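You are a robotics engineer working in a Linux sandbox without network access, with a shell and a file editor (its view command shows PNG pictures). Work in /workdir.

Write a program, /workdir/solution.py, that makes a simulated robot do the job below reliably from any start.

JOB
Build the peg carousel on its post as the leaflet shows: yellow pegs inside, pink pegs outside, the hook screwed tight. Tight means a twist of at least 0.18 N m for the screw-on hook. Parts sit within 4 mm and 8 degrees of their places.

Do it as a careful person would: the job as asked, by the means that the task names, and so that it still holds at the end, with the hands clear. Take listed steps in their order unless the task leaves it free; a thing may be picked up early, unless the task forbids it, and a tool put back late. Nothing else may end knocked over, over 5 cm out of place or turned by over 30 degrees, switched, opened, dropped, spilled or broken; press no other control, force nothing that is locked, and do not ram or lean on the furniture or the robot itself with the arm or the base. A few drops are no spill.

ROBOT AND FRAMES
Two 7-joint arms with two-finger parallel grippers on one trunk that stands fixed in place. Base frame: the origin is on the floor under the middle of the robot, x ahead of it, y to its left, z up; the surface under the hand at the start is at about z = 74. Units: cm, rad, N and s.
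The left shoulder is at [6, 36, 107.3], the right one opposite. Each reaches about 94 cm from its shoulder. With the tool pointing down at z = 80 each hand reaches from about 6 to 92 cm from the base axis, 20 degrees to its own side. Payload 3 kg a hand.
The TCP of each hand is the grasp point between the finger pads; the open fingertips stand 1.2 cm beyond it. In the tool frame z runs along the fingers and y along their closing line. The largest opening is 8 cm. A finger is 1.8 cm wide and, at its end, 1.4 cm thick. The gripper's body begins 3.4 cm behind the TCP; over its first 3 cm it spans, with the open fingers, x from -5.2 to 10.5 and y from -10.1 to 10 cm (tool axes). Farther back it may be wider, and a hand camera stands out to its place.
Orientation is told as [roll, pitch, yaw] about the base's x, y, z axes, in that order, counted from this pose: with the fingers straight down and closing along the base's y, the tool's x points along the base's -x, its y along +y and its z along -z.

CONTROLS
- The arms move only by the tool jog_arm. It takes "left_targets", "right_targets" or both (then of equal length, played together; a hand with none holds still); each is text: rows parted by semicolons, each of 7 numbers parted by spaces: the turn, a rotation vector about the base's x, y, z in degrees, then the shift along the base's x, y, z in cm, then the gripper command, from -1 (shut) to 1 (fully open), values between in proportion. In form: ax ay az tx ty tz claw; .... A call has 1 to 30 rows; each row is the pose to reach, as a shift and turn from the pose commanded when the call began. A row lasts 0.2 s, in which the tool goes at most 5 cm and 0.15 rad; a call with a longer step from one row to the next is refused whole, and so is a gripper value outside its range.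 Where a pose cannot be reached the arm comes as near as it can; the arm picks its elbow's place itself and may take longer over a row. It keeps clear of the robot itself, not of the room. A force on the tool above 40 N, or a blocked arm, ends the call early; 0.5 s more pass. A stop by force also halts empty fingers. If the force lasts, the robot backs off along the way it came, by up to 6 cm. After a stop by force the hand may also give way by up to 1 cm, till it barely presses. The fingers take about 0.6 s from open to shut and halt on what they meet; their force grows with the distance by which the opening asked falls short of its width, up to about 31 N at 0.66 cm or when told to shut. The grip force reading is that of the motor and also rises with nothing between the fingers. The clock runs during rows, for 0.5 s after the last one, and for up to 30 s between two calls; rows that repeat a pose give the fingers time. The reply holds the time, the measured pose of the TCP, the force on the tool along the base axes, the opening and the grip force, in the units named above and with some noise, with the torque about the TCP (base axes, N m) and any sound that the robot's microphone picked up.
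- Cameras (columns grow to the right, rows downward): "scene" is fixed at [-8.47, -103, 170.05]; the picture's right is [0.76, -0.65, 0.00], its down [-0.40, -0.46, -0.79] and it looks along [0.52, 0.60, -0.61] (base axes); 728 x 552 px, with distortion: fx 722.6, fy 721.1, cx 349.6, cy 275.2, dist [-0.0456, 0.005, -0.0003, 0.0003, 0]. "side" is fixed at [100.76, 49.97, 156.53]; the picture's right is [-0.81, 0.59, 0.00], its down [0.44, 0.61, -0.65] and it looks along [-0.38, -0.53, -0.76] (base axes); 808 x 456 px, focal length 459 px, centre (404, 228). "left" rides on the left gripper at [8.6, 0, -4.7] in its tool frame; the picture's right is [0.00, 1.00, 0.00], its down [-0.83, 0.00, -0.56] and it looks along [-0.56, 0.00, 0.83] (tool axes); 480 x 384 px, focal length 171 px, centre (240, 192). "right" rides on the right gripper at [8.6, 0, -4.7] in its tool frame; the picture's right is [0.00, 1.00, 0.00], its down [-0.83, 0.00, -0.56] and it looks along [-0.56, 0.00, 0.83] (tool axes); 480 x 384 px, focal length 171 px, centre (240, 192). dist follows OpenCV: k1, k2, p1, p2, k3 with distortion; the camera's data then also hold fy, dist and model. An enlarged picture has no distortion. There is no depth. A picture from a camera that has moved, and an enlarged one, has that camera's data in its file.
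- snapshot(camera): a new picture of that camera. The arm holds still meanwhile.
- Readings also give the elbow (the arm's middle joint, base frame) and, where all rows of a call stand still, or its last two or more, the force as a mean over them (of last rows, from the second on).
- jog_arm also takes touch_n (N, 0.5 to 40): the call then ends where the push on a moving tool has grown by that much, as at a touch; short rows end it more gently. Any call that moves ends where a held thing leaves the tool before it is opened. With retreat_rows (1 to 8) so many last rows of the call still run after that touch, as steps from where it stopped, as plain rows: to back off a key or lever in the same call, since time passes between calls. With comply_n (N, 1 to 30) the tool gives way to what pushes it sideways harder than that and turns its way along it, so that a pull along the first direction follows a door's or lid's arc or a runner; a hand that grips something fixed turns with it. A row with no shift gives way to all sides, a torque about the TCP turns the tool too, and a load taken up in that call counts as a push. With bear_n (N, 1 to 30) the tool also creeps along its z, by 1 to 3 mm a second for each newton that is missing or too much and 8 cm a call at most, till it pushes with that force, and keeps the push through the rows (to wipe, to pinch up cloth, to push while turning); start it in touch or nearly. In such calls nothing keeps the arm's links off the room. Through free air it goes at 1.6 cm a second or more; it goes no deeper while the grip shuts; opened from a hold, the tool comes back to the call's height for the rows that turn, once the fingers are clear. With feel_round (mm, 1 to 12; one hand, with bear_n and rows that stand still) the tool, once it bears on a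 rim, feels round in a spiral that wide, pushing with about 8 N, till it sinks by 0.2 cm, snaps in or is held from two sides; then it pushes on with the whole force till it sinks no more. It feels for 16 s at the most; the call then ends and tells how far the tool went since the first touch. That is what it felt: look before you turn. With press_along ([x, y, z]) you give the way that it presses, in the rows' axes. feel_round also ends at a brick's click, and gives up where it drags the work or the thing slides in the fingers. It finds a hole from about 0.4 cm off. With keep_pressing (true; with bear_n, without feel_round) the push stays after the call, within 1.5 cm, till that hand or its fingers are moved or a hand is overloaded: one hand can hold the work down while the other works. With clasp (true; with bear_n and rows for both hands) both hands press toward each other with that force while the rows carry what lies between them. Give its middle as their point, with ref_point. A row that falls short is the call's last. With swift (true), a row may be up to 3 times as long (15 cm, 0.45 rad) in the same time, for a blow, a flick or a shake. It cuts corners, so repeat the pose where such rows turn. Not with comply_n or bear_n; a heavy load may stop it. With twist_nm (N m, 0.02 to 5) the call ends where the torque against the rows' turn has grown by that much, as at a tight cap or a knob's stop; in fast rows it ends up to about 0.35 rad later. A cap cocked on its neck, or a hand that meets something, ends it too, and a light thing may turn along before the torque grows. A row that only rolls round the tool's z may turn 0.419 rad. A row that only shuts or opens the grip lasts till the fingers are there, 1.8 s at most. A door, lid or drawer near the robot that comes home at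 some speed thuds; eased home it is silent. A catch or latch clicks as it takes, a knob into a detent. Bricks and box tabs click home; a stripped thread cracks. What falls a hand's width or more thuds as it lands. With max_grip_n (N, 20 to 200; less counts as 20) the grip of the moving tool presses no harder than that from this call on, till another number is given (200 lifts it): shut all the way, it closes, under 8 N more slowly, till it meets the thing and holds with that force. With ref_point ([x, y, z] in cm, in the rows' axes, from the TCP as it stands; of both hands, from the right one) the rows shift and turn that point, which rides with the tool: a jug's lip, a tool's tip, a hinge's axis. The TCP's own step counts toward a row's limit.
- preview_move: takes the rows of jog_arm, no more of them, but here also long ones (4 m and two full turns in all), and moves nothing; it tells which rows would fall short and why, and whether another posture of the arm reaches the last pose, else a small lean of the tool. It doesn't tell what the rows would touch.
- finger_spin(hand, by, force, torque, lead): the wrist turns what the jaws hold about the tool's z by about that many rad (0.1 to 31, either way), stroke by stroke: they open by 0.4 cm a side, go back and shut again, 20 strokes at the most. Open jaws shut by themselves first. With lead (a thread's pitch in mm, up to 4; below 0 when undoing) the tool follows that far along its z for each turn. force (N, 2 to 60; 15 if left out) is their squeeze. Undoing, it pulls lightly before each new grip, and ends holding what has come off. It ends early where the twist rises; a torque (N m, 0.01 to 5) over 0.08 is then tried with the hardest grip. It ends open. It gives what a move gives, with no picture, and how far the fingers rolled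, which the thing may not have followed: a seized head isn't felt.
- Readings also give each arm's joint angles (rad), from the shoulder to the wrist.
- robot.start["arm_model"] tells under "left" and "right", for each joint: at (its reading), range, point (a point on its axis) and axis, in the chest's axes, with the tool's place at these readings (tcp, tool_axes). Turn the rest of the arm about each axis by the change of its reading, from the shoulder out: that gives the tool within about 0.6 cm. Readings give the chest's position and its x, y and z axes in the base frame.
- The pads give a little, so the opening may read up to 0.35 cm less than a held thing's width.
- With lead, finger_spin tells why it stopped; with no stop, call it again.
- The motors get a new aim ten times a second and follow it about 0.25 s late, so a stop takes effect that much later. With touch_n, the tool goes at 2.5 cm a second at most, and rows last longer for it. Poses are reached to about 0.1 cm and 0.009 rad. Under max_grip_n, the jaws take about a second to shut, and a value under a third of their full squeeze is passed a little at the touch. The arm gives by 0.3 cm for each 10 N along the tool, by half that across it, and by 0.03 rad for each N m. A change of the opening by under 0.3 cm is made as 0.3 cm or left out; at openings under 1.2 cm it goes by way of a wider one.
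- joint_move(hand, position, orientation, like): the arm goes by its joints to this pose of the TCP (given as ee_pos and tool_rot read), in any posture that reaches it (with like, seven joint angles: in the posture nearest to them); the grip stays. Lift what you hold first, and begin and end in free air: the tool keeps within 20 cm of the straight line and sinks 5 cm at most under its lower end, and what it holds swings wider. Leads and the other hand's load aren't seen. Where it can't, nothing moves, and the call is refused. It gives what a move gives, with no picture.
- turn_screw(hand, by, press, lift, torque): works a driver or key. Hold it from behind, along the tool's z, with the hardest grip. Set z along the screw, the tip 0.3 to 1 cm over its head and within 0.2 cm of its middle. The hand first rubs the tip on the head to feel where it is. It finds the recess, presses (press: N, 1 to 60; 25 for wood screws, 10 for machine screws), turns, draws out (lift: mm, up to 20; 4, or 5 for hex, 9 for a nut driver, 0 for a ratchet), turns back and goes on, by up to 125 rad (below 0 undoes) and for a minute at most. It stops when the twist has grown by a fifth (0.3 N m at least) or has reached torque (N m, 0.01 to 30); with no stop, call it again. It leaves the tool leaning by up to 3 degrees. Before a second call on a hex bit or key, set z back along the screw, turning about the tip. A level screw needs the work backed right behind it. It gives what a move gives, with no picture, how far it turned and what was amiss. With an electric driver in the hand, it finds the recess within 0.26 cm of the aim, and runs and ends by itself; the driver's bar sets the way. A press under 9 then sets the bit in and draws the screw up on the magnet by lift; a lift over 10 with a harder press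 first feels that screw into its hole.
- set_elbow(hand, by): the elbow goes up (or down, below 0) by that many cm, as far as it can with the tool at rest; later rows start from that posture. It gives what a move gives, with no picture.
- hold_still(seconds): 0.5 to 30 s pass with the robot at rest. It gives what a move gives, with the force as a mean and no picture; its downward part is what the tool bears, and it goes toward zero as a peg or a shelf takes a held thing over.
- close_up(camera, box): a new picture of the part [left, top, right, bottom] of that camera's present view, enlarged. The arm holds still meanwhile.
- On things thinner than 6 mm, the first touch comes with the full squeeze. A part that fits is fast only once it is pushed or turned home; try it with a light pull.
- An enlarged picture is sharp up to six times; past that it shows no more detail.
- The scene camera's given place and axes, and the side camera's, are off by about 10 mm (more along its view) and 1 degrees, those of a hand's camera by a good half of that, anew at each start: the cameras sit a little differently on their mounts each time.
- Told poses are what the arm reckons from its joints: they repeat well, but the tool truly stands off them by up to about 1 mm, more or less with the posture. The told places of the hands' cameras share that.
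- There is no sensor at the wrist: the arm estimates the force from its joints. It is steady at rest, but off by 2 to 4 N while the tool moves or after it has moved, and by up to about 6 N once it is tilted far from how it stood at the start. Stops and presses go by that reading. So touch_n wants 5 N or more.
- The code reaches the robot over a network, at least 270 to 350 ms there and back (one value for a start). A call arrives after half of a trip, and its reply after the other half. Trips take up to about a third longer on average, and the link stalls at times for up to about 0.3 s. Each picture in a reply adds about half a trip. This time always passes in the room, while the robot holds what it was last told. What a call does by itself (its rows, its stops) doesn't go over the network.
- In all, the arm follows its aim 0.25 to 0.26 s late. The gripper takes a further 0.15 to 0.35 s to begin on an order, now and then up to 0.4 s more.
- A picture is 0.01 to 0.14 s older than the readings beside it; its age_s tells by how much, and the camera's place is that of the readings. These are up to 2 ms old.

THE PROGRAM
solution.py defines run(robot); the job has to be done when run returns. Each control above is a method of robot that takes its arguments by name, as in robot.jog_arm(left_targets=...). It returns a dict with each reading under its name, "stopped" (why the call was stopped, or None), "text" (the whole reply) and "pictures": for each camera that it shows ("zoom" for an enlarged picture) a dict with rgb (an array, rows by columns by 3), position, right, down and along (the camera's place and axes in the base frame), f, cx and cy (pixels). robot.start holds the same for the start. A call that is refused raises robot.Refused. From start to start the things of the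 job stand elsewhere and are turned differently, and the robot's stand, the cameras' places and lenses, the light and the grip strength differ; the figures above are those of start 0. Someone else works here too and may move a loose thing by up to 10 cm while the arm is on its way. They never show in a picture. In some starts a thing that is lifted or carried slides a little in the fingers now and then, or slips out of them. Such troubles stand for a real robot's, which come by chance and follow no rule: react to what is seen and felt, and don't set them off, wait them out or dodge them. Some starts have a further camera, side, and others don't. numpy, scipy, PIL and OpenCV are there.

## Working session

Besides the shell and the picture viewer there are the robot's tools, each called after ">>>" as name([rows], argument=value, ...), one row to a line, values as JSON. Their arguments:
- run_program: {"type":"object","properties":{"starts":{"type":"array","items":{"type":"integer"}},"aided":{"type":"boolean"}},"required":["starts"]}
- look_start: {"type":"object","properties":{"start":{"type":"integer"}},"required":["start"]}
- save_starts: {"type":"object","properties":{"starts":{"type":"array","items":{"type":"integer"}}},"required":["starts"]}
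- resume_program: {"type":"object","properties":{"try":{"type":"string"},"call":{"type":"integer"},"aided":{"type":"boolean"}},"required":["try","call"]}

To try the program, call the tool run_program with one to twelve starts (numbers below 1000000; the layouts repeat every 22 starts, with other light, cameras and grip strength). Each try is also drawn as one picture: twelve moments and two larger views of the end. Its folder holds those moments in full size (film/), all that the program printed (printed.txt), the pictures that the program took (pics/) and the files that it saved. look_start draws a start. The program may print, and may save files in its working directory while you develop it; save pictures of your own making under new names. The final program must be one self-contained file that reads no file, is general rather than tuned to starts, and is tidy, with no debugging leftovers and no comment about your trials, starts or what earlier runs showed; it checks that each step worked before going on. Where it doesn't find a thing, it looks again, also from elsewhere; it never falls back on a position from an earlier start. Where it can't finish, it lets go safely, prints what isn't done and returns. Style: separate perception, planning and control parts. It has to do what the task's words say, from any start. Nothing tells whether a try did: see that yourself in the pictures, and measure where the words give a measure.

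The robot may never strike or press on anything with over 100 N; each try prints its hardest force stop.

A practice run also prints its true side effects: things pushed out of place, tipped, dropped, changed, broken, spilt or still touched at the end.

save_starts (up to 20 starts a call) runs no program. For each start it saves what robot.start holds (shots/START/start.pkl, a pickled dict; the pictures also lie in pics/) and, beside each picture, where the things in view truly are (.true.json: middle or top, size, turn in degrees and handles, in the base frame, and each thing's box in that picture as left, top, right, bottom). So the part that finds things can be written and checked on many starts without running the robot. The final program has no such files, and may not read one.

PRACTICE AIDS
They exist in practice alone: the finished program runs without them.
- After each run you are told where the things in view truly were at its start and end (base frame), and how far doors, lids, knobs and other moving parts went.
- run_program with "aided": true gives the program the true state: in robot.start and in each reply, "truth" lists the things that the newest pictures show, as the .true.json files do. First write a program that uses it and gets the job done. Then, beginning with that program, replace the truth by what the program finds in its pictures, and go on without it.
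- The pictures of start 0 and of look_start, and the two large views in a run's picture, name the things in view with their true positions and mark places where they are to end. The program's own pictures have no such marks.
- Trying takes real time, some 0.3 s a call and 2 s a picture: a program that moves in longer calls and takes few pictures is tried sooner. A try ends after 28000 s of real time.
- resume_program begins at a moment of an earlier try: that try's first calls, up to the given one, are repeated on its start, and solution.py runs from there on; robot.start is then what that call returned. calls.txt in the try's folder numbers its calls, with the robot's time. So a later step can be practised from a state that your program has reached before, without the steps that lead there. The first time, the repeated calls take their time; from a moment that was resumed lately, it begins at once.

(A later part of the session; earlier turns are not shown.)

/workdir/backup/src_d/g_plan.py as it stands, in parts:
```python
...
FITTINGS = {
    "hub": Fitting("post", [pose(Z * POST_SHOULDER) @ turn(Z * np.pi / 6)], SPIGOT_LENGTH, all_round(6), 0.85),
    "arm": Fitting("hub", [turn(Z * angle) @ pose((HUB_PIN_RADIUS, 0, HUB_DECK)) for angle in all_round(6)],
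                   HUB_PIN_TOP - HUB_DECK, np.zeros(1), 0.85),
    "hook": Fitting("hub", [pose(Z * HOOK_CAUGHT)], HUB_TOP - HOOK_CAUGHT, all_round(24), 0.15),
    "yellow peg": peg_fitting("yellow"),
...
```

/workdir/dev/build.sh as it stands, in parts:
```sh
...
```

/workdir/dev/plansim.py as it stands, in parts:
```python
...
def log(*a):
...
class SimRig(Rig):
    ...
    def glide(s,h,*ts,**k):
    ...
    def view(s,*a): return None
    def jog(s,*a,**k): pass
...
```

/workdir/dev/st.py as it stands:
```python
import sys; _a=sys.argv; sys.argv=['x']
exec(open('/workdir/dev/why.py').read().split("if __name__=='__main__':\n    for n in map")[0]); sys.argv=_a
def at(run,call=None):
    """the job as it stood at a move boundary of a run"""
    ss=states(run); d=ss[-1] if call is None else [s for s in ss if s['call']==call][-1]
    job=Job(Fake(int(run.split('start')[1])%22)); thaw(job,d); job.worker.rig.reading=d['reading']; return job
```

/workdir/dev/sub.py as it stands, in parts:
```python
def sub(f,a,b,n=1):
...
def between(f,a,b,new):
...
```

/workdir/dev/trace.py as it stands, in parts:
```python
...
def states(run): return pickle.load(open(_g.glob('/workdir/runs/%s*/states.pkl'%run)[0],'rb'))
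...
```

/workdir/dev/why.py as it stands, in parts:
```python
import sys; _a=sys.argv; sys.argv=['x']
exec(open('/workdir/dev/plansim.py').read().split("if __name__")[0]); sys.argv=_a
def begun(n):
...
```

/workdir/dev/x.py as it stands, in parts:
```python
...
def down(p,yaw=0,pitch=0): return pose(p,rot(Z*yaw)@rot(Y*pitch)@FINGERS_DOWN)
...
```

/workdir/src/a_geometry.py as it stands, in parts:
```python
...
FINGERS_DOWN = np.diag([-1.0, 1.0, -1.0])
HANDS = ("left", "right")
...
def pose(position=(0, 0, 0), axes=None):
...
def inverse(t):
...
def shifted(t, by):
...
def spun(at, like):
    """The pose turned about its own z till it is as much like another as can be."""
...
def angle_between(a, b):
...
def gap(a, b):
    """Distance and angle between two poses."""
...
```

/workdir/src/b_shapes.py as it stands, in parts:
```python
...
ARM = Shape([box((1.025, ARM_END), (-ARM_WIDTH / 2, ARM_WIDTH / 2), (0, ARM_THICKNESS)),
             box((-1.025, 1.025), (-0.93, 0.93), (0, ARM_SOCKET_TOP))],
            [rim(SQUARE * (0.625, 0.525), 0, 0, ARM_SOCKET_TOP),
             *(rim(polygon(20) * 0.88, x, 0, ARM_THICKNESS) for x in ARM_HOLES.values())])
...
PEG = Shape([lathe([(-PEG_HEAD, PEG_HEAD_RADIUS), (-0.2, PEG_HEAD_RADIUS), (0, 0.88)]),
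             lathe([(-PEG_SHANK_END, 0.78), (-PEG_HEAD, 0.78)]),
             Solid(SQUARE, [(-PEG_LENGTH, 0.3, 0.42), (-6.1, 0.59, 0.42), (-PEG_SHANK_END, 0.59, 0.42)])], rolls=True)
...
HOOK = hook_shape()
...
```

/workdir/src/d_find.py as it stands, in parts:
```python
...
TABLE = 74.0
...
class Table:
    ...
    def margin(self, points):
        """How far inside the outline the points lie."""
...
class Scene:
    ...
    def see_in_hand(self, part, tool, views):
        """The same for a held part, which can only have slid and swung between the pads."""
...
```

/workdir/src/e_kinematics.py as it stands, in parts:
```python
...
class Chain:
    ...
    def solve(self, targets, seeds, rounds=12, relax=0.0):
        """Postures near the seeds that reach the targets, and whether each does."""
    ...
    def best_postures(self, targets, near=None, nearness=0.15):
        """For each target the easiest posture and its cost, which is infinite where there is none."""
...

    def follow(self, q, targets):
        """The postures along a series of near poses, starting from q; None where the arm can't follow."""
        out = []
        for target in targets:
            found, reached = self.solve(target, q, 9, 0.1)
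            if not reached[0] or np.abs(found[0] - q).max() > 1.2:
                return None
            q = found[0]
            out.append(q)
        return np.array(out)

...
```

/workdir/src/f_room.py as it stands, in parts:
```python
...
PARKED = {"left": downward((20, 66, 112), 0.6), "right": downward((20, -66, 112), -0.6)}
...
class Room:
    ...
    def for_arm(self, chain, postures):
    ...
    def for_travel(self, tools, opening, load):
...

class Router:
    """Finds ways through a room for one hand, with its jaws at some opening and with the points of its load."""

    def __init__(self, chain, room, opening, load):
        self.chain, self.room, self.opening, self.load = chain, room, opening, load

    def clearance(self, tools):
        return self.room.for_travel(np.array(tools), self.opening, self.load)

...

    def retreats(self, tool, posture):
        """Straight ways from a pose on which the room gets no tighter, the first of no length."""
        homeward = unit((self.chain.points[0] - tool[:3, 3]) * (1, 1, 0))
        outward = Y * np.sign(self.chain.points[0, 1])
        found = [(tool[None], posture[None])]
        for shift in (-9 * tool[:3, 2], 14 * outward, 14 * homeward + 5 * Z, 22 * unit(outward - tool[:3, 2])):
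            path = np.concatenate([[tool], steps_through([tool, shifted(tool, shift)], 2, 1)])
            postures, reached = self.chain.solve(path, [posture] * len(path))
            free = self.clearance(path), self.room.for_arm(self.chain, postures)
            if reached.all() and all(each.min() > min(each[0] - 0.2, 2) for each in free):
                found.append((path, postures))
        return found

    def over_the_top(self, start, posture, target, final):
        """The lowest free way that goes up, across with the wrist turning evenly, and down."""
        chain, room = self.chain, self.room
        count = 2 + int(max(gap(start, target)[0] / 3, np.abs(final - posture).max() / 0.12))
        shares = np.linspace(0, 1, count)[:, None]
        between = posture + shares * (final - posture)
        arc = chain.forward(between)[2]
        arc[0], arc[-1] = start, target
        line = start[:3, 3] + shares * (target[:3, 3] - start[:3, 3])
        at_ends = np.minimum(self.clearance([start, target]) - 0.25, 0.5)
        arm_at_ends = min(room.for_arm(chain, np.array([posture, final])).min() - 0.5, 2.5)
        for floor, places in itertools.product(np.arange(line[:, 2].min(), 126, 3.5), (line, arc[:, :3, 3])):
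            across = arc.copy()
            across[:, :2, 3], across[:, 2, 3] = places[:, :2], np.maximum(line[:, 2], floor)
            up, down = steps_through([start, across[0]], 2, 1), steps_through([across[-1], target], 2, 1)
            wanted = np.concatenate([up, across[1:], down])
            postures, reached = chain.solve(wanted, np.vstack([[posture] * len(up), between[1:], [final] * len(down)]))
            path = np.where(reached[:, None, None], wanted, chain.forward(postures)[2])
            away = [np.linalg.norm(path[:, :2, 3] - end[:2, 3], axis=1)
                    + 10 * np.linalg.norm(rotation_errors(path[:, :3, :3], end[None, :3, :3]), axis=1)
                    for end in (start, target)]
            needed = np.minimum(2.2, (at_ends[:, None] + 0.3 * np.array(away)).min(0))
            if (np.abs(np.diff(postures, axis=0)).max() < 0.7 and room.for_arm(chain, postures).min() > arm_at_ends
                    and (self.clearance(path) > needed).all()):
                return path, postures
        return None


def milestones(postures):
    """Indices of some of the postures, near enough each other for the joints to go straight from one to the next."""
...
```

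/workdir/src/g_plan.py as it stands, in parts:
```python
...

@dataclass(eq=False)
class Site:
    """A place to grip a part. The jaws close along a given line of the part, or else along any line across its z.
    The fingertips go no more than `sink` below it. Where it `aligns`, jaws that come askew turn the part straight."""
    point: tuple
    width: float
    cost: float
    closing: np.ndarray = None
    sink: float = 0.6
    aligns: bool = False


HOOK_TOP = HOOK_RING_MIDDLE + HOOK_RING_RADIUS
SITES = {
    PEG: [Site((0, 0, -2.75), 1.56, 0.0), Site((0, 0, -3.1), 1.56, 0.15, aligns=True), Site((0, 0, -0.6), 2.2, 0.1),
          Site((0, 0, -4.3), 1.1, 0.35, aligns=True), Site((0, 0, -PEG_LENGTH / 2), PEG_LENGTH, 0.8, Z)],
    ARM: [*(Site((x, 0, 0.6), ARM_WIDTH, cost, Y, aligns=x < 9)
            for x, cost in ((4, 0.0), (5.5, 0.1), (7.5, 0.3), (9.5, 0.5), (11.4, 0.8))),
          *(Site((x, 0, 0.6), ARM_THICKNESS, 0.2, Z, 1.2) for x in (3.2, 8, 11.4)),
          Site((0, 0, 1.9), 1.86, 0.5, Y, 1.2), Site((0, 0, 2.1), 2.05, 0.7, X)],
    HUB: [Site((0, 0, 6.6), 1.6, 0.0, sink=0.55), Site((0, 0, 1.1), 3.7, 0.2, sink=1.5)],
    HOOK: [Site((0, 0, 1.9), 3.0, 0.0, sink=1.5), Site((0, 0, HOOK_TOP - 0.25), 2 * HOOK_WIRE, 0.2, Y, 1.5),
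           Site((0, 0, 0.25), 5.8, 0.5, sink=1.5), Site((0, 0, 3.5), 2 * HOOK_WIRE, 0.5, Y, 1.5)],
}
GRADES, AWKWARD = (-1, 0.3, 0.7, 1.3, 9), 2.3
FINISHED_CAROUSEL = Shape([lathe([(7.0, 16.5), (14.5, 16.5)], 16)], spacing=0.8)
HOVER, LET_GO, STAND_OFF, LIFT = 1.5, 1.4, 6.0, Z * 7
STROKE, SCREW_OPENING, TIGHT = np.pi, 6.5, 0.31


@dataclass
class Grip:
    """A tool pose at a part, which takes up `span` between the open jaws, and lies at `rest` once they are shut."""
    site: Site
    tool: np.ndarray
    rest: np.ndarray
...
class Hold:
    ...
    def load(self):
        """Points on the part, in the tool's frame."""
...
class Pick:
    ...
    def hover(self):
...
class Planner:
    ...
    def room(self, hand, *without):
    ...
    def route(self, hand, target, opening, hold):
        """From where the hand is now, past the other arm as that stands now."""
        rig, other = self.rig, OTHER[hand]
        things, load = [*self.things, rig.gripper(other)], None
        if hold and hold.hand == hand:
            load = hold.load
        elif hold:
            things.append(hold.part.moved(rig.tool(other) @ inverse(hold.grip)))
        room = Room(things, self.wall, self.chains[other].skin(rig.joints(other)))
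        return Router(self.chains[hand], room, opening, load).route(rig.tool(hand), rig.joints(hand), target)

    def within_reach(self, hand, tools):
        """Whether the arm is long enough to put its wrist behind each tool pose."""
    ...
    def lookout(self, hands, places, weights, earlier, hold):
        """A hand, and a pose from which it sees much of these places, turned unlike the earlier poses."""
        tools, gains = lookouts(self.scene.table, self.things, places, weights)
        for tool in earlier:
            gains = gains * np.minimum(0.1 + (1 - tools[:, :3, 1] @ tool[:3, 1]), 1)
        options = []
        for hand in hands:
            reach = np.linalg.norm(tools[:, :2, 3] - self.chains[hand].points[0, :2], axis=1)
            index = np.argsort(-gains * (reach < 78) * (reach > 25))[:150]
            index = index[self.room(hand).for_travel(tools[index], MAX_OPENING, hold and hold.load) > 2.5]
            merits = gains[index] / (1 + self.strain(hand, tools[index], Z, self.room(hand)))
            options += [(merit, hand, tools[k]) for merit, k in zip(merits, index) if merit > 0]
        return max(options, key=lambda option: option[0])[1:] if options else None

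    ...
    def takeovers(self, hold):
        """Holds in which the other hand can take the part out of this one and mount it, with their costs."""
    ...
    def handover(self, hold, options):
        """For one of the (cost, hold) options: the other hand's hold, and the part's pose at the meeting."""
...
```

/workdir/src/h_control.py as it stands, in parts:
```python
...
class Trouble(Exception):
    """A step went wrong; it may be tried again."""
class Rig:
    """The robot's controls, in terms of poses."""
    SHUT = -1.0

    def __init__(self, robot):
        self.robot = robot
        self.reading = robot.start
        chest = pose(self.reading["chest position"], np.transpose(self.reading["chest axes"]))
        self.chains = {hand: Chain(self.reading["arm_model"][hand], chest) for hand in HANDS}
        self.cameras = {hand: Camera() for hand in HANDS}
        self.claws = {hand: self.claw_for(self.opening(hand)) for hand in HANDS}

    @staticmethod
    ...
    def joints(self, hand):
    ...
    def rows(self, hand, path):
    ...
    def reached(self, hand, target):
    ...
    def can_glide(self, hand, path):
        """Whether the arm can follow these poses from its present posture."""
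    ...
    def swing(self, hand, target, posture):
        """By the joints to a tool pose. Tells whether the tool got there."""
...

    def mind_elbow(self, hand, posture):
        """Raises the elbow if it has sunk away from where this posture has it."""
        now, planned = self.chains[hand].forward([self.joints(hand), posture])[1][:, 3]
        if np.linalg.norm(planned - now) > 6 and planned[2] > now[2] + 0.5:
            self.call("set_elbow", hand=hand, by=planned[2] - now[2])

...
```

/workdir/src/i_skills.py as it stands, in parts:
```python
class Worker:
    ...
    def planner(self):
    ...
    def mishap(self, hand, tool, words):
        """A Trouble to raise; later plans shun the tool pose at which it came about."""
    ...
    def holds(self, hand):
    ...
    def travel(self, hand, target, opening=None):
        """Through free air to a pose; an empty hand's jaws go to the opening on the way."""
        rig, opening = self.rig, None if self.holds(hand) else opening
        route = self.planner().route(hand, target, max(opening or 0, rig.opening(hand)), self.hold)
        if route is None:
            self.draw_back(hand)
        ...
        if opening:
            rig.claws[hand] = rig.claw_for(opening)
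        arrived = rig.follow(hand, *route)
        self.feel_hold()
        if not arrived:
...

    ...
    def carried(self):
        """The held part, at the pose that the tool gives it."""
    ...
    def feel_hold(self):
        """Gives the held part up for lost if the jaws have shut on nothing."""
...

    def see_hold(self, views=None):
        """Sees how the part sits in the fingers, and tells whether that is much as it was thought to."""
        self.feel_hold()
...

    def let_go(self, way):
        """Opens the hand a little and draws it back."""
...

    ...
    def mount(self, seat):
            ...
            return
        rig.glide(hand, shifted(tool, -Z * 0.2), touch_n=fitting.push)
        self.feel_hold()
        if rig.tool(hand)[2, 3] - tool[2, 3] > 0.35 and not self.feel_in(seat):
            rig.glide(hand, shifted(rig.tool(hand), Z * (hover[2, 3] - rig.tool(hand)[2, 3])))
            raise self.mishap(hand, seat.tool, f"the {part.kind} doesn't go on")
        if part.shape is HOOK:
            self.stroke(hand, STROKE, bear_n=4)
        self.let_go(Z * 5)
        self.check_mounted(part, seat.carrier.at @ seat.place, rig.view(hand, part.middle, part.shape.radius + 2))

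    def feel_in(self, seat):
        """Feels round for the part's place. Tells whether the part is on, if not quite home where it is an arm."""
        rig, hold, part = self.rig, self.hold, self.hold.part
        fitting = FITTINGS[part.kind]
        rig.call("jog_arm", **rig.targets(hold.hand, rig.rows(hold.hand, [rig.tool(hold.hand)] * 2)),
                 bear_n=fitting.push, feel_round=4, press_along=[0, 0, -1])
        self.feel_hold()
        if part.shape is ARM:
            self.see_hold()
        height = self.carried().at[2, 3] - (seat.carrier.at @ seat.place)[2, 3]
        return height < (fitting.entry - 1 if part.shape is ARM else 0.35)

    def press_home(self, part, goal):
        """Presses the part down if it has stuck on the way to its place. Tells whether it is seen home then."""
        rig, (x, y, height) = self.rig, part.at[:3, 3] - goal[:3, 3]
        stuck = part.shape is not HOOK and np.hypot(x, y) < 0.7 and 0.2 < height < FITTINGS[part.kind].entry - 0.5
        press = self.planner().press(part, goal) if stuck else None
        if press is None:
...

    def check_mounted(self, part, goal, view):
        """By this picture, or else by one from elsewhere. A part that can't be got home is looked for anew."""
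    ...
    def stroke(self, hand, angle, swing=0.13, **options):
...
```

```bash
cd /workdir && python dev/pics.py 032_start30 1404 1446 4; cp /tmp/m.png /tmp/m1.png; python dev/pics.py 032_start64 790 850 4; sed -n '/^#79[0-9] /,/^#849 /p' runs/032_start64/log.txt | cut -c1-150 | head -40
```

```text
210 210 9
348 348 11
#794 t1663 r1622 pick right arm site(11.4, 0, 0.6) [ 49.86 -43.59  75.37] tilt0 open3.0 cost0.23
      elbow left 23.6 [-22.0, 51.0, 116.0] [-2.9, 1.5, 2.3, 2.5, -0.9, 1.9, 0.4]
      #800 refit arm agree 0.98 moved [-0.07 -0.05  0.02] tilt 0.9 turn 0.9
      shut 1.19 force 33.7 [-0.4  0.2  0.4]
      #805 see_in_hand arm agree 1.00 moved [ 0.23  0.07 -4.62] tilt 0.5 turn 19.6
#805 t1685 r1636 hand_over to left [4.  0.  1.2] [ 47.87 -23.2   79.64]
      elbow left 15 [-22.0, 51.0, 116.0] [-2.9, 1.5, 2.3, 2.5, -0.9, 1.9, 0.4]
      elbow right 15 [16.0, -37.0, 138.0] [-0.1, 0.0, 0.0, 2.7, 1.1, 1.2, -0.2]
   !! the left hand has no free way
#809 t1697 r1653 hand_over to left [4.  0.  1.2] [ 48.85 -23.98  81.57]
      elbow left 14.4 [34.0, 28.0, 122.0] [0.1, 0.9, 0.8, 2.0, -0.8, -0.2, -0.9]
      #817 see_in_hand arm agree 0.92 moved [ 2.33 -2.43  2.97] tilt 0.1 turn 19.5
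#817 t1714 r1676 hand_over to left [4.  0.  1.2] [ 60.93 -18.55  83.46]
      elbow left 3.1 [-6.0, 26.0, 136.0] [-0.8, -0.8, -0.2, 2.6, -0.2, 1.3, -0.4]
      #828 see_in_hand arm agree 0.89 moved [-0.05  0.02 -0.05] tilt 0.6 turn 0.6
      shut 2.66 force 33.5 [1.3 1.2 0.9]
      #836 see_in_hand arm agree 0.79 moved [-0.05  0.04 -0.04] tilt 0.9 turn 1.0
#836 t1750 r1719 mount on hub [36.37 13.56 86.63] tilt1 cost0.56
      #841 see_in_hand arm agree 0.98 moved [-0.1 -0.1 -0.1] tilt 0.2 turn 0.2
      #841 refit hub agree 0.96 moved [0.03 0.03 0.01] tilt 0.1 turn 0.1
      #843 see_in_hand arm agree 0.95 moved [ 0.04 -0.    0.05] tilt 0.1 turn 0.1
      #843 refit hub agree 0.94 moved [ 0.01 -0.02  0.01] tilt 0.1 turn 0.1
      #849 refit arm agree 0.89 moved [-0.01  0.03  0.03] tilt 1.3 turn 1.4
#849 t1772 r1751 pick right hook site(0, 0, 1.9) [ 65.86 -26.76  76.62] tilt15 open4.8 cost0.73
```

View /tmp/m1.png

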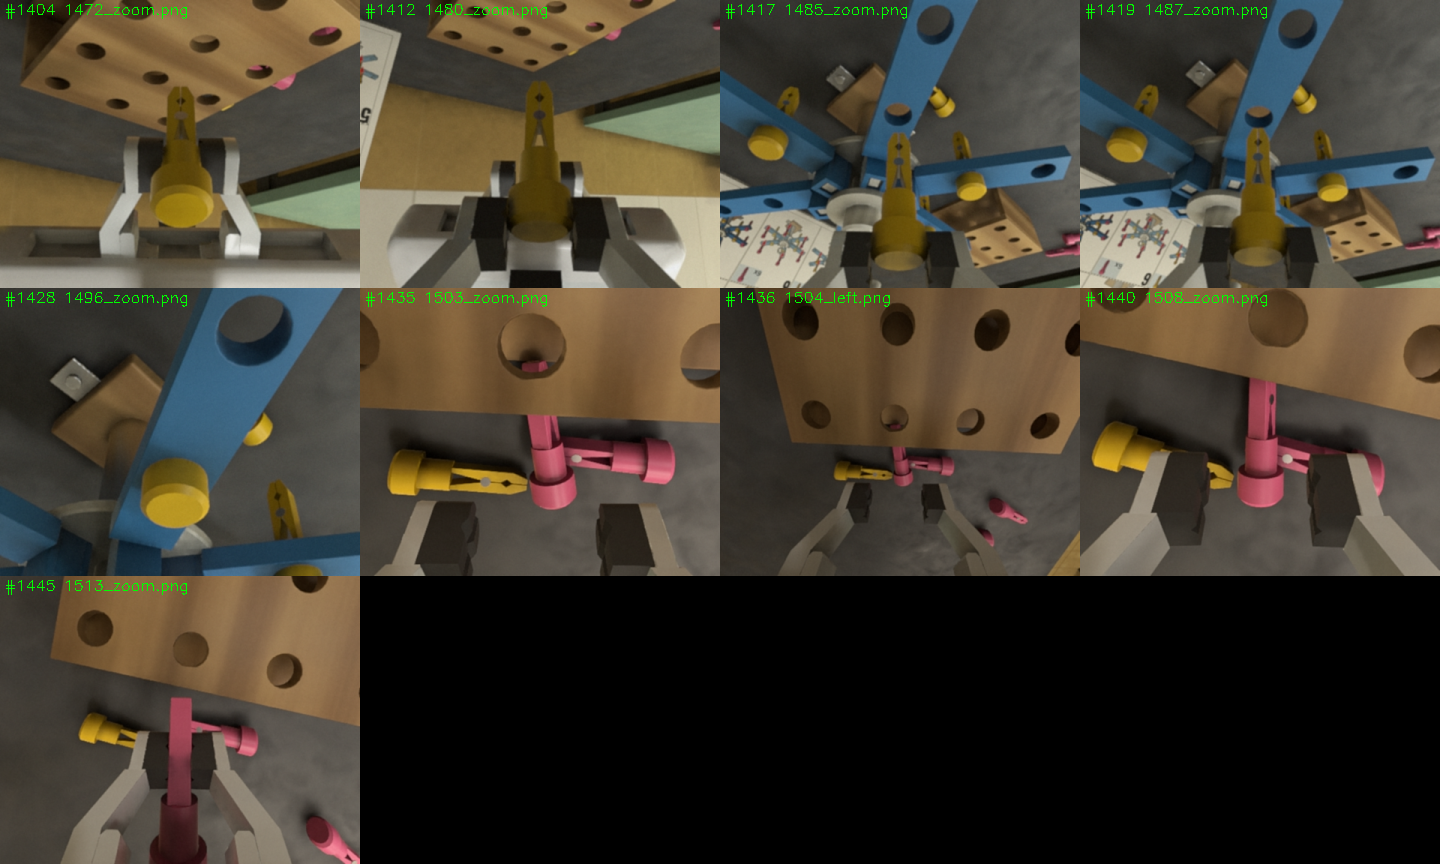

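View /tmp/m.png

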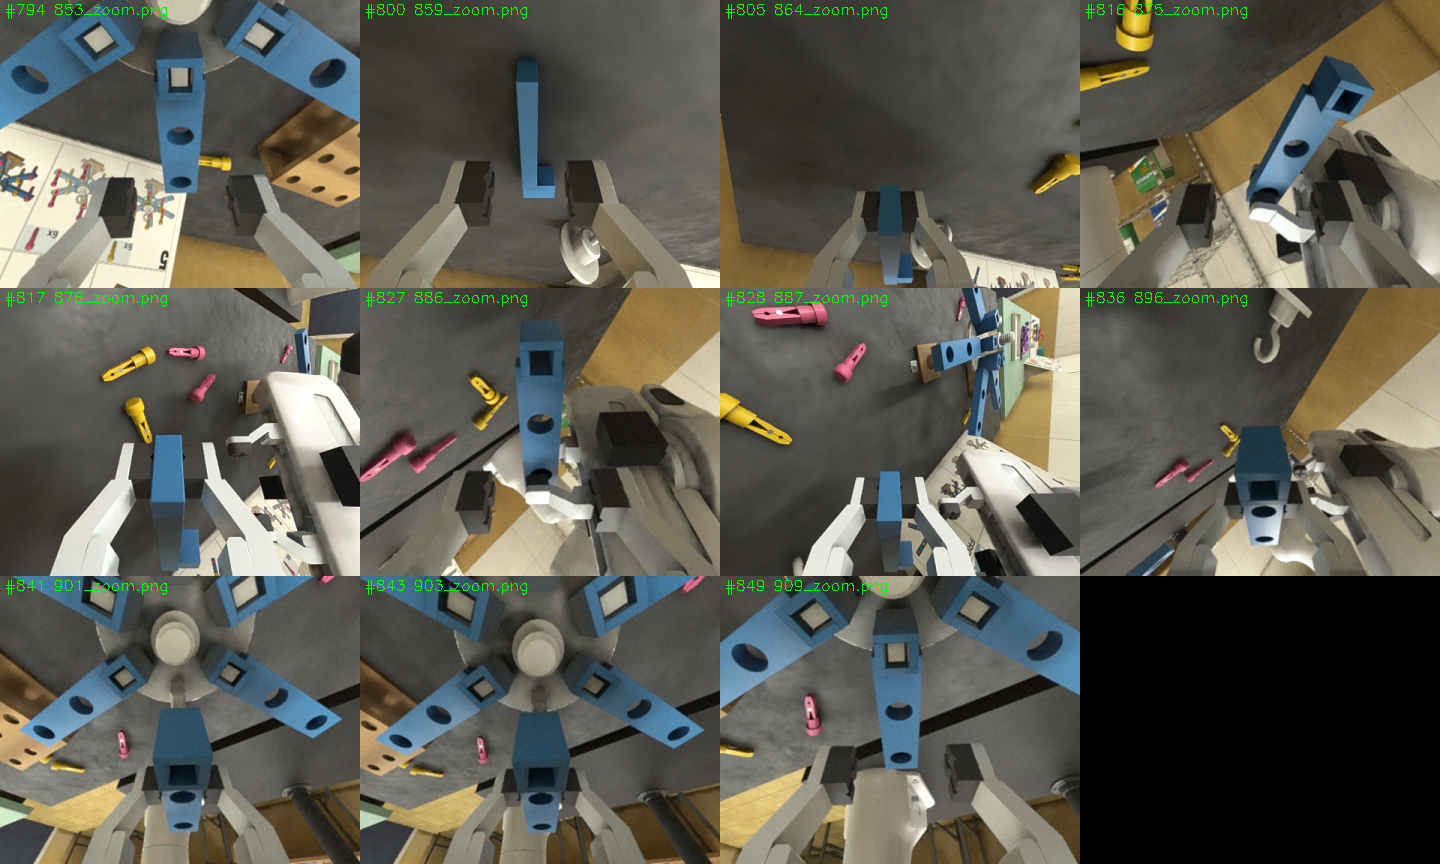

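```bash
cd /workdir && cat > /tmp/a.py <<'EOF'
exec(open('/workdir/dev/st.py').read())
job=at('032_start64',805); w=job.worker; rig=w.rig; S=w.scene; plan=w.planner(); hold=w.hold
other,AT=plan.handover(hold,plan.takeovers(hold)); print(AT[:3,3])
q,_=rig.chains['right'].best_postures(AT@hold.grip)
rig.reading=dict(rig.reading); T=AT@hold.grip
rig.reading['right_ee_pos']=T[:3,3]; rig.reading['right_tool_rot']=Rotation.from_matrix(T[:3,:3]@FINGERS_DOWN).as_euler('xyz'); rig.reading['right_joint angles']=q[0]
target=AT@other.grip@pose(-Z*STAND_OFF)
print(rig.joints('left'),rig.chains['left'].best_postures(target,rig.joints('left')))
r=w.planner().route('left',target,8,hold); print(r and r[1].round(1)[::3])
rig.reading['left_joint angles']=rig.chains['left'].best_postures(PARKED['left'])[0][0]; print(rig.joints('left'))
r=w.planner().route('left',target,8,hold); print(r and r[1].round(1)[::3])
EOF
python /tmp/a.py; grep -c "elbow.*\[-2\.[6-9]," runs/03[12]*/log.txt; grep -h "no free way\|didn't get to" runs/03[0-2]*/log.txt | sort | uniq -c
```

```text
[ 47.87 -23.2   79.64]
[-2.85  1.45  2.29  2.5  -0.9   1.87  0.39] (array([[ 0.48,  1.14,  0.33,  0.99,  0.65,  1.51, -2.42]]), array([0.67]))
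None
[-0.97 -0.73 -0.14  2.6  -0.1   1.27 -0.44]
[[-1.  -0.8 -0.1  2.6 -0.1  1.3 -0.4]
 [-1.  -1.  -0.1  2.7 -0.1  1.5 -0.4]
 [-1.  -1.2 -0.1  2.7 -0.1  1.6 -0.4]
 [-0.9 -1.2 -0.1  2.7 -0.1  1.6 -0.5]
 [-0.8 -1.  -0.   2.7  0.   1.5 -0.7]
 [-0.6 -0.7  0.   2.6  0.1  1.3 -0.9]
 [-0.5 -0.4  0.1  2.5  0.2  1.2 -1.1]
 [-0.3 -0.1  0.1  2.3  0.3  1.2 -1.4]
 [-0.2  0.1  0.1  2.   0.3  1.2 -1.6]
 [-0.   0.4  0.2  1.8  0.4  1.3 -1.8]
 [ 0.1  0.6  0.2  1.6  0.5  1.4 -2. ]
 [ 0.2  0.8  0.3  1.3  0.5  1.4 -2.2]
 [ 0.4  1.   0.3  1.1  0.6  1.5 -2.3]
 [ 0.5  1.1  0.3  1.   0.6  1.5 -2.4]]
runs/031_start22/log.txt:0
runs/031_start24/log.txt:0
runs/031_start25/log.txt:0
runs/031_start26/log.txt:0
runs/031_start31/log.txt:0
runs/031_start32/log.txt:0
runs/031_start42/log.txt:0
runs/032_start23/log.txt:0
runs/032_start30/log.txt:2
runs/032_start34/log.txt:1
runs/032_start46/log.txt:3
runs/032_start48/log.txt:2
runs/032_start54/log.txt:1
runs/032_start64/log.txt:2
      3    !! the left hand didn't get to its goal (out of reach)
      2    !! the left hand has no free way
      4    !! the right hand didn't get to its goal (out of reach)
     10    !! the right hand has no free way
```

```bash
cd /workdir && cat > /tmp/a.py <<'EOF'
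exec(open('/workdir/dev/st.py').read())
def drift(ch,q,path):
    for t in path: q=ch.solve(t,q,4)[0][0]
    return q
n=0
for run in ('032_start46','032_start48','032_start64'):
    ss=states(run)
    for a,b in zip(ss,ss[1:]):
        for h in HANDS:
            pa,pb=(np.linalg.norm(np.array(s['reading'][h+'_ee_pos'])-PARKED[h][:3,3])<2 for s in (a,b))
            if pb and not pa and a['table'] and not a['hold']:
                job=at(run,a['call']); rig=job.worker.rig
                r=job.worker.planner().route(h,PARKED[h],8,None)
                if r is None: continue
                real=np.array(b['reading'][h+'_joint angles']); d=drift(rig.chains[h],rig.joints(h),r[0])
                if abs(real-r[1][-1]).max()>.5 or abs(d-r[1][-1]).max()>.5: print(run,a['call'],h,'from',rig.joints(h).round(1)[:3],'plan',r[1][-1].round(1)[:3],'pred',d.round(1)[:3],'real',real.round(1)[:3])
                n+=1
print(n)
EOF
python /tmp/a.py
```

```text
032_start46 240 left from [ 0.8  0.1 -0.3] plan [-0.8 -0.7 -0.2] pred [-0.3 -0.9 -0.6] real [-0.8 -0.8 -0.3]
032_start46 411 right from [ 0.5  0.5 -0.1] plan [-0.8 -0.7 -0.2] pred [-0.2 -1.  -0.7] real [-0.7 -0.8 -0.3]
032_start46 556 left from [ 1.1  0.5 -0.4] plan [-0.8 -0.7 -0.2] pred [-0.2 -1.  -0.7] real [-0.7 -0.8 -0.3]
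032_start46 910 right from [0.3 0.3 0.3] plan [-0.8 -0.7 -0.2] pred [-0.3 -0.9 -0.6] real [-0.7 -0.8 -0.3]
032_start46 923 left from [-1.7 -0.2  2.3] plan [-1.  -0.7 -0.1] pred [-2.8  1.5  2.3] real [-2.8  1.5  2.3]
032_start46 1101 right from [-2.  -0.3  2.3] plan [-1.  -0.7 -0.1] pred [-2.8  1.5  2.3] real [-2.9  1.4  2.3]
032_start46 1259 right from [ 1.   0.6 -0.4] plan [-0.8 -0.7 -0.2] pred [-0.1 -1.1 -0.8] real [-0.7 -0.8 -0.4]
032_start48 258 left from [ 1.   0.4 -0.3] plan [-0.8 -0.7 -0.2] pred [ 0.1 -1.3 -0.8] real [-0.8 -0.8 -0.3]
032_start48 317 left from [0.5 0.7 0.4] plan [-1.  -0.7 -0.1] pred [-0.2 -1.  -0.7] real [-0.8 -0.7 -0.3]
032_start48 1291 left from [ 0.7  0.6 -0.1] plan [-0.8 -0.7 -0.2] pred [-0.2 -1.  -0.7] real [-0.7 -0.8 -0.3]
032_start48 1332 left from [0.8 0.5 0. ] plan [-0.8 -0.7 -0.2] pred [-0.2 -1.  -0.7] real [-0.7 -0.8 -0.3]
032_start64 133 left from [0.8 1.  0.4] plan [-0.9 -0.7 -0.2] pred [-0.4 -0.9 -0.6] real [-0.8 -0.8 -0.3]
032_start64 493 left from [ 1.3  0.5 -0.3] plan [-0.8 -0.7 -0.2] pred [-0.  -1.1 -0.8] real [-0.8 -0.8 -0.3]
032_start64 601 left from [ 0.7  0.2 -0.1] plan [-0.8 -0.7 -0.2] pred [-0.2 -1.  -0.7] real [-0.7 -0.8 -0.3]
032_start64 794 left from [-1.4 -0.2  1.9] plan [-1.  -0.7 -0.1] pred [-2.7  1.6  2.3] real [-2.9  1.5  2.3]
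032_start64 934 right from [0.6 0.2 0.3] plan [-0.8 -0.7 -0.2] pred [ 0.  -1.2 -0.8] real [-0.8 -0.8 -0.3]
032_start64 1156 right from [0.7 0.1 0.1] plan [-0.8 -0.7 -0.2] pred [-0.3 -1.  -0.7] real [-0.7 -0.8 -0.3]
72
```

```bash
cd /workdir && cat dev/plansim.py && cat dev/sub.py
```

```text
import os; os.environ["OMP_NUM_THREADS"]=os.environ["OPENBLAS_NUM_THREADS"]="1"
# offline dry run of the planning: things teleport, no pictures
exec(open('/workdir/dev/x.py').read()); exec(open('/workdir/dev/trace.py').read())
os.chdir('/tmp')
VERB='-v' in sys.argv
def log(*a):
    LOG.append(' '.join(str(x) for x in a))
    if VERB: print(*a,flush=True)
Job.next_move=_nm; sighting=lambda *a:(0,0)
class SimRig(Rig):
    def put(s,h,T,q=None):
        ch=s.chains[h]; q,ok=ch.solve(T,s.joints(h) if q is None else q,12,.1)
        s.reading[h+'_ee_pos']=T[:3,3]; s.reading[h+'_tool_rot']=Rotation.from_matrix(T[:3,:3]@FINGERS_DOWN).as_euler('xyz'); s.reading[h+'_joint angles']=q[0]; return ok[0]
    def follow(s,h,path,qs):
        s.put(h,path[-1],qs[-1]); s.reading['t']+=1+.15*len(path)
        if s.claws[h]>-1: s.reading[h+'_opening']=(s.claws[h]+1)*4
        return True
    def glide(s,h,*ts,**k):
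        ok=True
        for t in steps_through([s.tool(h),*ts],4,.2):
            ok=s.put(h,t); s.reading['t']+=.2
        s.reading['t']+=1
        if not ok: log('   glide out of reach',h,ts[-1][:3,3])
        if s.claws[h]>-1: s.reading[h+'_opening']=(s.claws[h]+1)*4
        return True
    def set_opening(s,h,o): s.claws[h]=s.claw_for(o); s.reading[h+'_opening']=o
    def shut(s,h): s.claws[h]=-1; s.reading[h+'_opening']=s.width-.1; return s.width-.1
    def view(s,*a): return None
    def jog(s,*a,**k): pass
    def call(s,*a,**k): pass
def limited(job):
    f=job.next_move
    def g():
        pickle.dump(freeze(job),open('/tmp/end_%d.pkl'%job.n,'wb')); open('/tmp/plan_%d.txt'%job.n,'w').write('\n'.join(LOG))
        if job.scene.of('hub','mounted') and sum(' put_down ' in l for l in LOG[-12:])>=6: raise Trouble('loop')
        f()
    return g
def dry(n):
    LOG.clear(); job=Job(Fake(n)); job.n=n; d=pickle.load(open(f'/tmp/end_{n}.pkl' if '-c' in sys.argv else f'/workdir/data/state_{n}.pkl','rb')); thaw(job,d); w=job.worker; w.rig.__class__=SimRig; w.rig.reading=dict(d['reading']); w.rig.reading['stopped']=None
    w.look_at=lambda *a:None; w.scene.see_in_hand=lambda *a:True; w.scene.refit=lambda *a:True; w.scene.review=lambda *a:None; w.search=lambda:None; w.stroke=lambda *a,**k:None
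    op,oh=w.pick,w.hand_over
    def pick(p): w.rig.width=p.hold.site.width; op(p)
    def ho(o,at): w.rig.width=o.site.width; oh(o,at)
    def screw(): h=w.reach_for_hook(); w.rig.glide(h,shifted(w.rig.tool(h),Z*6)); w.scene.the('hook').at[2,3]-=.8
    def cm(part,goal,view): part.state='mounted'; part.at=spun(goal,part.at) if part.shape.rolls else goal
    def push(p): log('#0 push',brief(p)); w.go_to_work(p.hand,shifted(p.tool,p.way)); w.rig.glide(p.hand,p.tool,shifted(p.tool,p.stroke),shifted(p.tool,p.stroke+p.way)); p.part.at=shifted(p.part.at,p.stroke-unit(p.stroke))
    w.true_up=lambda:None; w.push=push; w.pick,w.hand_over,w.screw_hook,w.check_mounted=pick,ho,screw,cm
    job.MOST_TROUBLES=3; job.MOST_MOVES=60
    if '-t' in sys.argv: job.MOST_TROUBLES=1; job.wind_up=lambda:None
    job.next_move=limited(job); t0=time.time()
    import io,contextlib; o=io.StringIO()
    with contextlib.redirect_stdout(sys.stdout if VERB else o): job.do(); job.wind_up()
    c=lambda k:sum(' %s '%k in l for l in LOG)
    print(n,'undone',job.undone()[:3],'picks',c('pick'),'downs',c('put_down'),'overs',c('hand_over'),'pushes',c('push'),'unreach',c('glide'),'real %.0f'%(time.time()-t0),sorted(set(o.getvalue().replace('Trying again: ','').split('\n'))-{''}),flush=True)
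    open('/tmp/plan_%d.txt'%n,'w').write('\n'.join(LOG)); pickle.dump(freeze(job),open('/tmp/end_%d.pkl'%n,'wb'))
    return job
def ended(n):
    job=Job(Fake(n)); d=pickle.load(open('/tmp/end_%d.pkl'%n,'rb')); thaw(job,d); job.worker.rig.reading=d['reading']; return job
if __name__=='__main__':
    for n in [int(a) for a in sys.argv[1:] if a.isdigit()]: job=dry(n)
def sub(f,a,b,n=1):
    f='/workdir/src/'+f; s=open(f).read(); assert s.count(a)>=1,(f,a); assert n!=1 or s.count(a)==1,(f,a,s.count(a)); open(f,'w').write(s.replace(a,b))
def between(f,a,b,new):
    f='/workdir/src/'+f; s=open(f).read(); assert s.count(a)==1,(f,a,s.count(a)); i=s.index(a); j=len(s) if b is None else s.index(b,i+1); open(f,'w').write(s[:i]+new+s[j:])
```

```bash
cd /workdir && python - <<'EOF'
import sys; sys.path.insert(0,'dev')
from sub import *
# the arm's own choice of postures
sub('e_kinematics.py','''        """The postures along a series of near poses, starting from q; None where the arm can't follow."""''',
'''        """The postures that the arm takes by itself along a series of near poses; None where it can't follow."""''')
sub('e_kinematics.py','found, reached = self.solve(target, q, 9, 0.1)','found, reached = self.solve(target, q, 6)')
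between('f_room.py','class Router:','    def retreats(','''@dataclass
class Route:
    """Tool poses with their postures. Where it isn't `plain`, the arm can't be left to pick the postures itself."""
    path: np.ndarray
    postures: np.ndarray
    plain: bool


class Router:
    """Finds ways through a room for one hand, with its jaws at some opening and with the points of its load."""

    def __init__(self, chain, room, opening, load):
        self.chain, self.room, self.opening, self.load = chain, room, opening, load

    def clearance(self, tools):
        return self.room.for_travel(np.array(tools), self.opening, self.load)

    def routes(self, start, posture, target):
        """Routes to the target: straight over the top, or else drawing back at either end."""
        final, cost = self.chain.best_postures(target, posture)
        ends = [self.retreats(start, posture), self.retreats(target, final[0])] if np.isfinite(cost[0]) else [[], []]
        pairs = sorted(itertools.product(*ends), key=lambda pair: len(pair[0][0]) + len(pair[1][0]))
        for (out, out_postures), (back, back_postures) in pairs[:12]:
            for path, postures in itertools.islice(self.over_the_top(out[-1], out_postures[-1], back[-1], back_postures[-1]), 2):
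                path = np.concatenate([out[1:], path, back[-2::-1]])
                postures = np.concatenate([out_postures[1:], postures, back_postures[-2::-1]])
                yield Route(path, postures, self.is_plain(posture, path, postures))

    def is_plain(self, posture, path, postures):
        """Whether the arm, picking its own postures along the path, stays clear and ends much as planned."""
        own = self.chain.follow(posture, path)
        return (own is not None and np.abs(own[-1] - postures[-1]).max() < 1.4
                and self.room.for_arm(self.chain, own).min() > min(self.room.for_arm(self.chain, postures).min() - 0.7, 2))

''')
sub('f_room.py','''        """The lowest free way that goes up, across with the wrist turning evenly, and down."""''','''        """Free ways that go up, across with the wrist turning evenly, and down; the lowest first."""''')
sub('f_room.py','''                return path, postures
        return None
''','''                yield path, postures
''')
sub('g_plan.py','''        return Router(self.chains[hand], room, opening, load).route(rig.tool(hand), rig.joints(hand), target)
''','''        routes = Router(self.chains[hand], room, opening, load).routes(rig.tool(hand), rig.joints(hand), target)
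        first = next(routes, None)
        if first is None or load is None:
            return first
        return next((route for route in itertools.chain([first], routes) if self.keeps_over_table(route.path)), first)

    def keeps_over_table(self, path):
        margins = self.scene.table.margin(path[:, :3, 3])
        return margins.min() > min(margins[0], margins[-1], 8) - 2
''')
sub('g_plan.py','''        """From where the hand is now, past the other arm as that stands now."""''','''        """From where the hand is now, past the other arm as that stands now. A load stays over the table if it can."""''')
sub('g_plan.py','''        options = []
        for hand in hands:
            reach = np.linalg.norm(tools[:, :2, 3]''','''        if hold:
            hands, safe = [hold.hand], (self.scene.table.margin(tools[:, :3, 3]) > 10) & (tools[:, 2, 3] < TABLE + 22)
            gains = gains * (0.05 + safe)
        options = []
        for hand in hands:
            reach = np.linalg.norm(tools[:, :2, 3]''')
sub('g_plan.py','''        """A hand, and a pose from which it sees much of these places, turned unlike the earlier poses."""''','''        """A hand, and a pose from which it sees much of these places, turned unlike the earlier poses.
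        A hand that holds a part does the looking itself, from low over the table."""''')
between('h_control.py','    def follow(self','    def mind_elbow','''    def follow(self, hand, route):
        """Along a route, by the joints where the arm can't glide along it. Tells whether the tool got to its end."""
        path, postures = route.path, route.postures
        if not (route.plain and self.can_glide(hand, path)):
            return all(self.swing(hand, path[k], postures[k]) for k in milestones(postures))
        if self.glide(hand, *path):
            self.mind_elbow(hand, postures[-1])
        return self.reached(hand, path[-1])

''')
sub('h_control.py','''    SHUT = -1.0

''','''
''')
sub('i_skills.py','rig.follow(hand, *route)','rig.follow(hand, route)')
between('i_skills.py','''        rig.glide(hand, shifted(tool, -Z * 0.2), touch_n=fitting.push)''','''    def press_home''','''        rig.glide(hand, shifted(tool, -Z * 0.2), touch_n=fitting.push)
        if not self.gets_on(seat):
            rig.glide(hand, shifted(rig.tool(hand), Z * (hover[2, 3] - rig.tool(hand)[2, 3])))
            raise self.mishap(hand, seat.tool, f"the {part.kind} doesn't go on")
        if part.shape is HOOK:
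            self.stroke(hand, STROKE, bear_n=4)
        self.let_go(Z * 5)
        self.check_mounted(part, seat.carrier.at @ seat.place, rig.view(hand, part.middle, part.shape.radius + 2))

    def height_over(self, seat):
        """How far the held part is over its place; an arm is looked at, since it may have swung in the fingers."""
        self.feel_hold()
        if self.hold.part.shape is ARM:
            self.view_hold()
        return self.carried().at[2, 3] - (seat.carrier.at @ seat.place)[2, 3]

    def gets_on(self, seat):
        """Feels round for the part's place if need be. Tells whether the part is on, if not quite home where it is an arm."""
        rig, hand, part = self.rig, self.hold.hand, self.hold.part
        fitting = FITTINGS[part.kind]
        if self.height_over(seat) < 0.35:
            return True
        if angle_between(part.at[:3, 2], Z) < 0.2:
            rig.jog(hand, rig.rows(hand, [rig.tool(hand)] * 2), bear_n=fitting.push, feel_round=4, press_along=[0, 0, -1])
        return self.height_over(seat) < (fitting.entry - 1 if part.shape is ARM else 0.35)

''')
between('i_skills.py','    def see_hold(','    def let_go(','''    def view_hold(self, views=None):
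        """Finds out how the part sits in the fingers. Tells whether it could be made out."""
        hold, part, tool = self.hold, self.carried(), self.rig.tool(self.hold.hand)
        seen = self.scene.see_in_hand(part, tool, views or [self.rig.view(hold.hand, part.middle, part.shape.radius + 2)])
        hold.grip = inverse(part.at) @ tool
        return seen

    def see_hold(self, views=None):
        """Makes sure of how the part sits in the fingers, and tells whether that is much as it was thought to."""
        self.feel_hold()
        hold, part, before = self.hold, self.hold.part, self.carried().at
        if not self.view_hold(views):
            hold.unsure = True
            raise Trouble(f"the {part.kind} can't be made out in the {hold.hand} hand")
        far, angle = gap(spun(part.at, before) if hold.site.closing is None or part.shape is PEG else part.at, before)
        return far < 0.5 and angle < 0.15

''')
EOF
python - <<'EOF'
import re
s=open('/workdir/dev/plansim.py').read()
s=s.replace('''    def follow(s,h,path,qs):
''','''    def follow(s,h,route):
        path,qs=route.path,route.postures; w=s.worker
        if not route.plain: log('   swings',h,qs[0].round(1),qs[-1].round(1))
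        if w.holds(h) and not w.planner().keeps_over_table(path): log('   offtable',w.scene.table.margin(path[:,:3,3]).min())
        if w.holds(h): log('   carry top %.0f'%path[:,2,3].max())
''').replace("w.rig.__class__=SimRig;","w.rig.__class__=SimRig; w.rig.worker=w;").replace("'unreach',c('glide'),","'unreach',c('glide'),'swings',c('swings'),'off',c('offtable'),")
open('/workdir/dev/plansim.py','w').write(s)
EOF
ls data | head -60 | tr '\n' ' '; (python dev/plansim.py 0 2 > /tmp/p1.txt 2>&1 &  python dev/plansim.py 5 6 > /tmp/p2.txt 2>&1; wait); cat /tmp/p1.txt /tmp/p2.txt; grep -h "carry top" /tmp/plan_{0,2,5,6}.txt | sort -k3 -n | uniq -c | awk '{printf "%s:%s ",$4,$1}'
```

```text
state_0.pkl state_1.pkl state_11.pkl state_12.pkl state_13.pkl state_14.pkl state_15.pkl state_16.pkl state_17.pkl state_18.pkl state_19.pkl state_2.pkl state_21.pkl state_3.pkl state_4.pkl state_5.pkl state_6.pkl state_7.pkl state_8.pkl state_9.pkl survey_0.pkl survey_1.pkl survey_10.pkl survey_11.pkl survey_12.pkl survey_13.pkl survey_14.pkl survey_15.pkl survey_16.pkl survey_17.pkl survey_18.pkl survey_19.pkl survey_2.pkl survey_21.pkl survey_3.pkl survey_4.pkl survey_5.pkl survey_6.pkl survey_7.pkl survey_8.pkl survey_9.pkl tmp_state.pkl 0 undone [] picks 33 downs 13 overs 13 pushes 0 unreach 0 swings 4 off 0 real 167 []
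2 undone ['1 x yellow peg to mount', '6 x pink peg to mount', 'the last check'] picks 21 downs 8 overs 6 pushes 0 unreach 0 swings 1 off 0 real 80 ['no yellow peg is in sight.']
5 undone [] picks 32 downs 12 overs 16 pushes 1 unreach 0 swings 5 off 0 real 193 []
6 undone [] picks 33 downs 13 overs 14 pushes 1 unreach 0 swings 2 off 0 real 213 []
82:11 83:5 86:30 88:2 89:1 90:3 91:24 92:18 93:13 94:5 95:1 96:13 97:3 98:5 99:14 100:10 101:1 102:2 103:1 104:1 105:3 106:2 107:2 
```

```bash
cd /workdir && cp -r src backup/src_g && MAXT=30 dev/build.sh dev
```

```text
3139 solution.py
```

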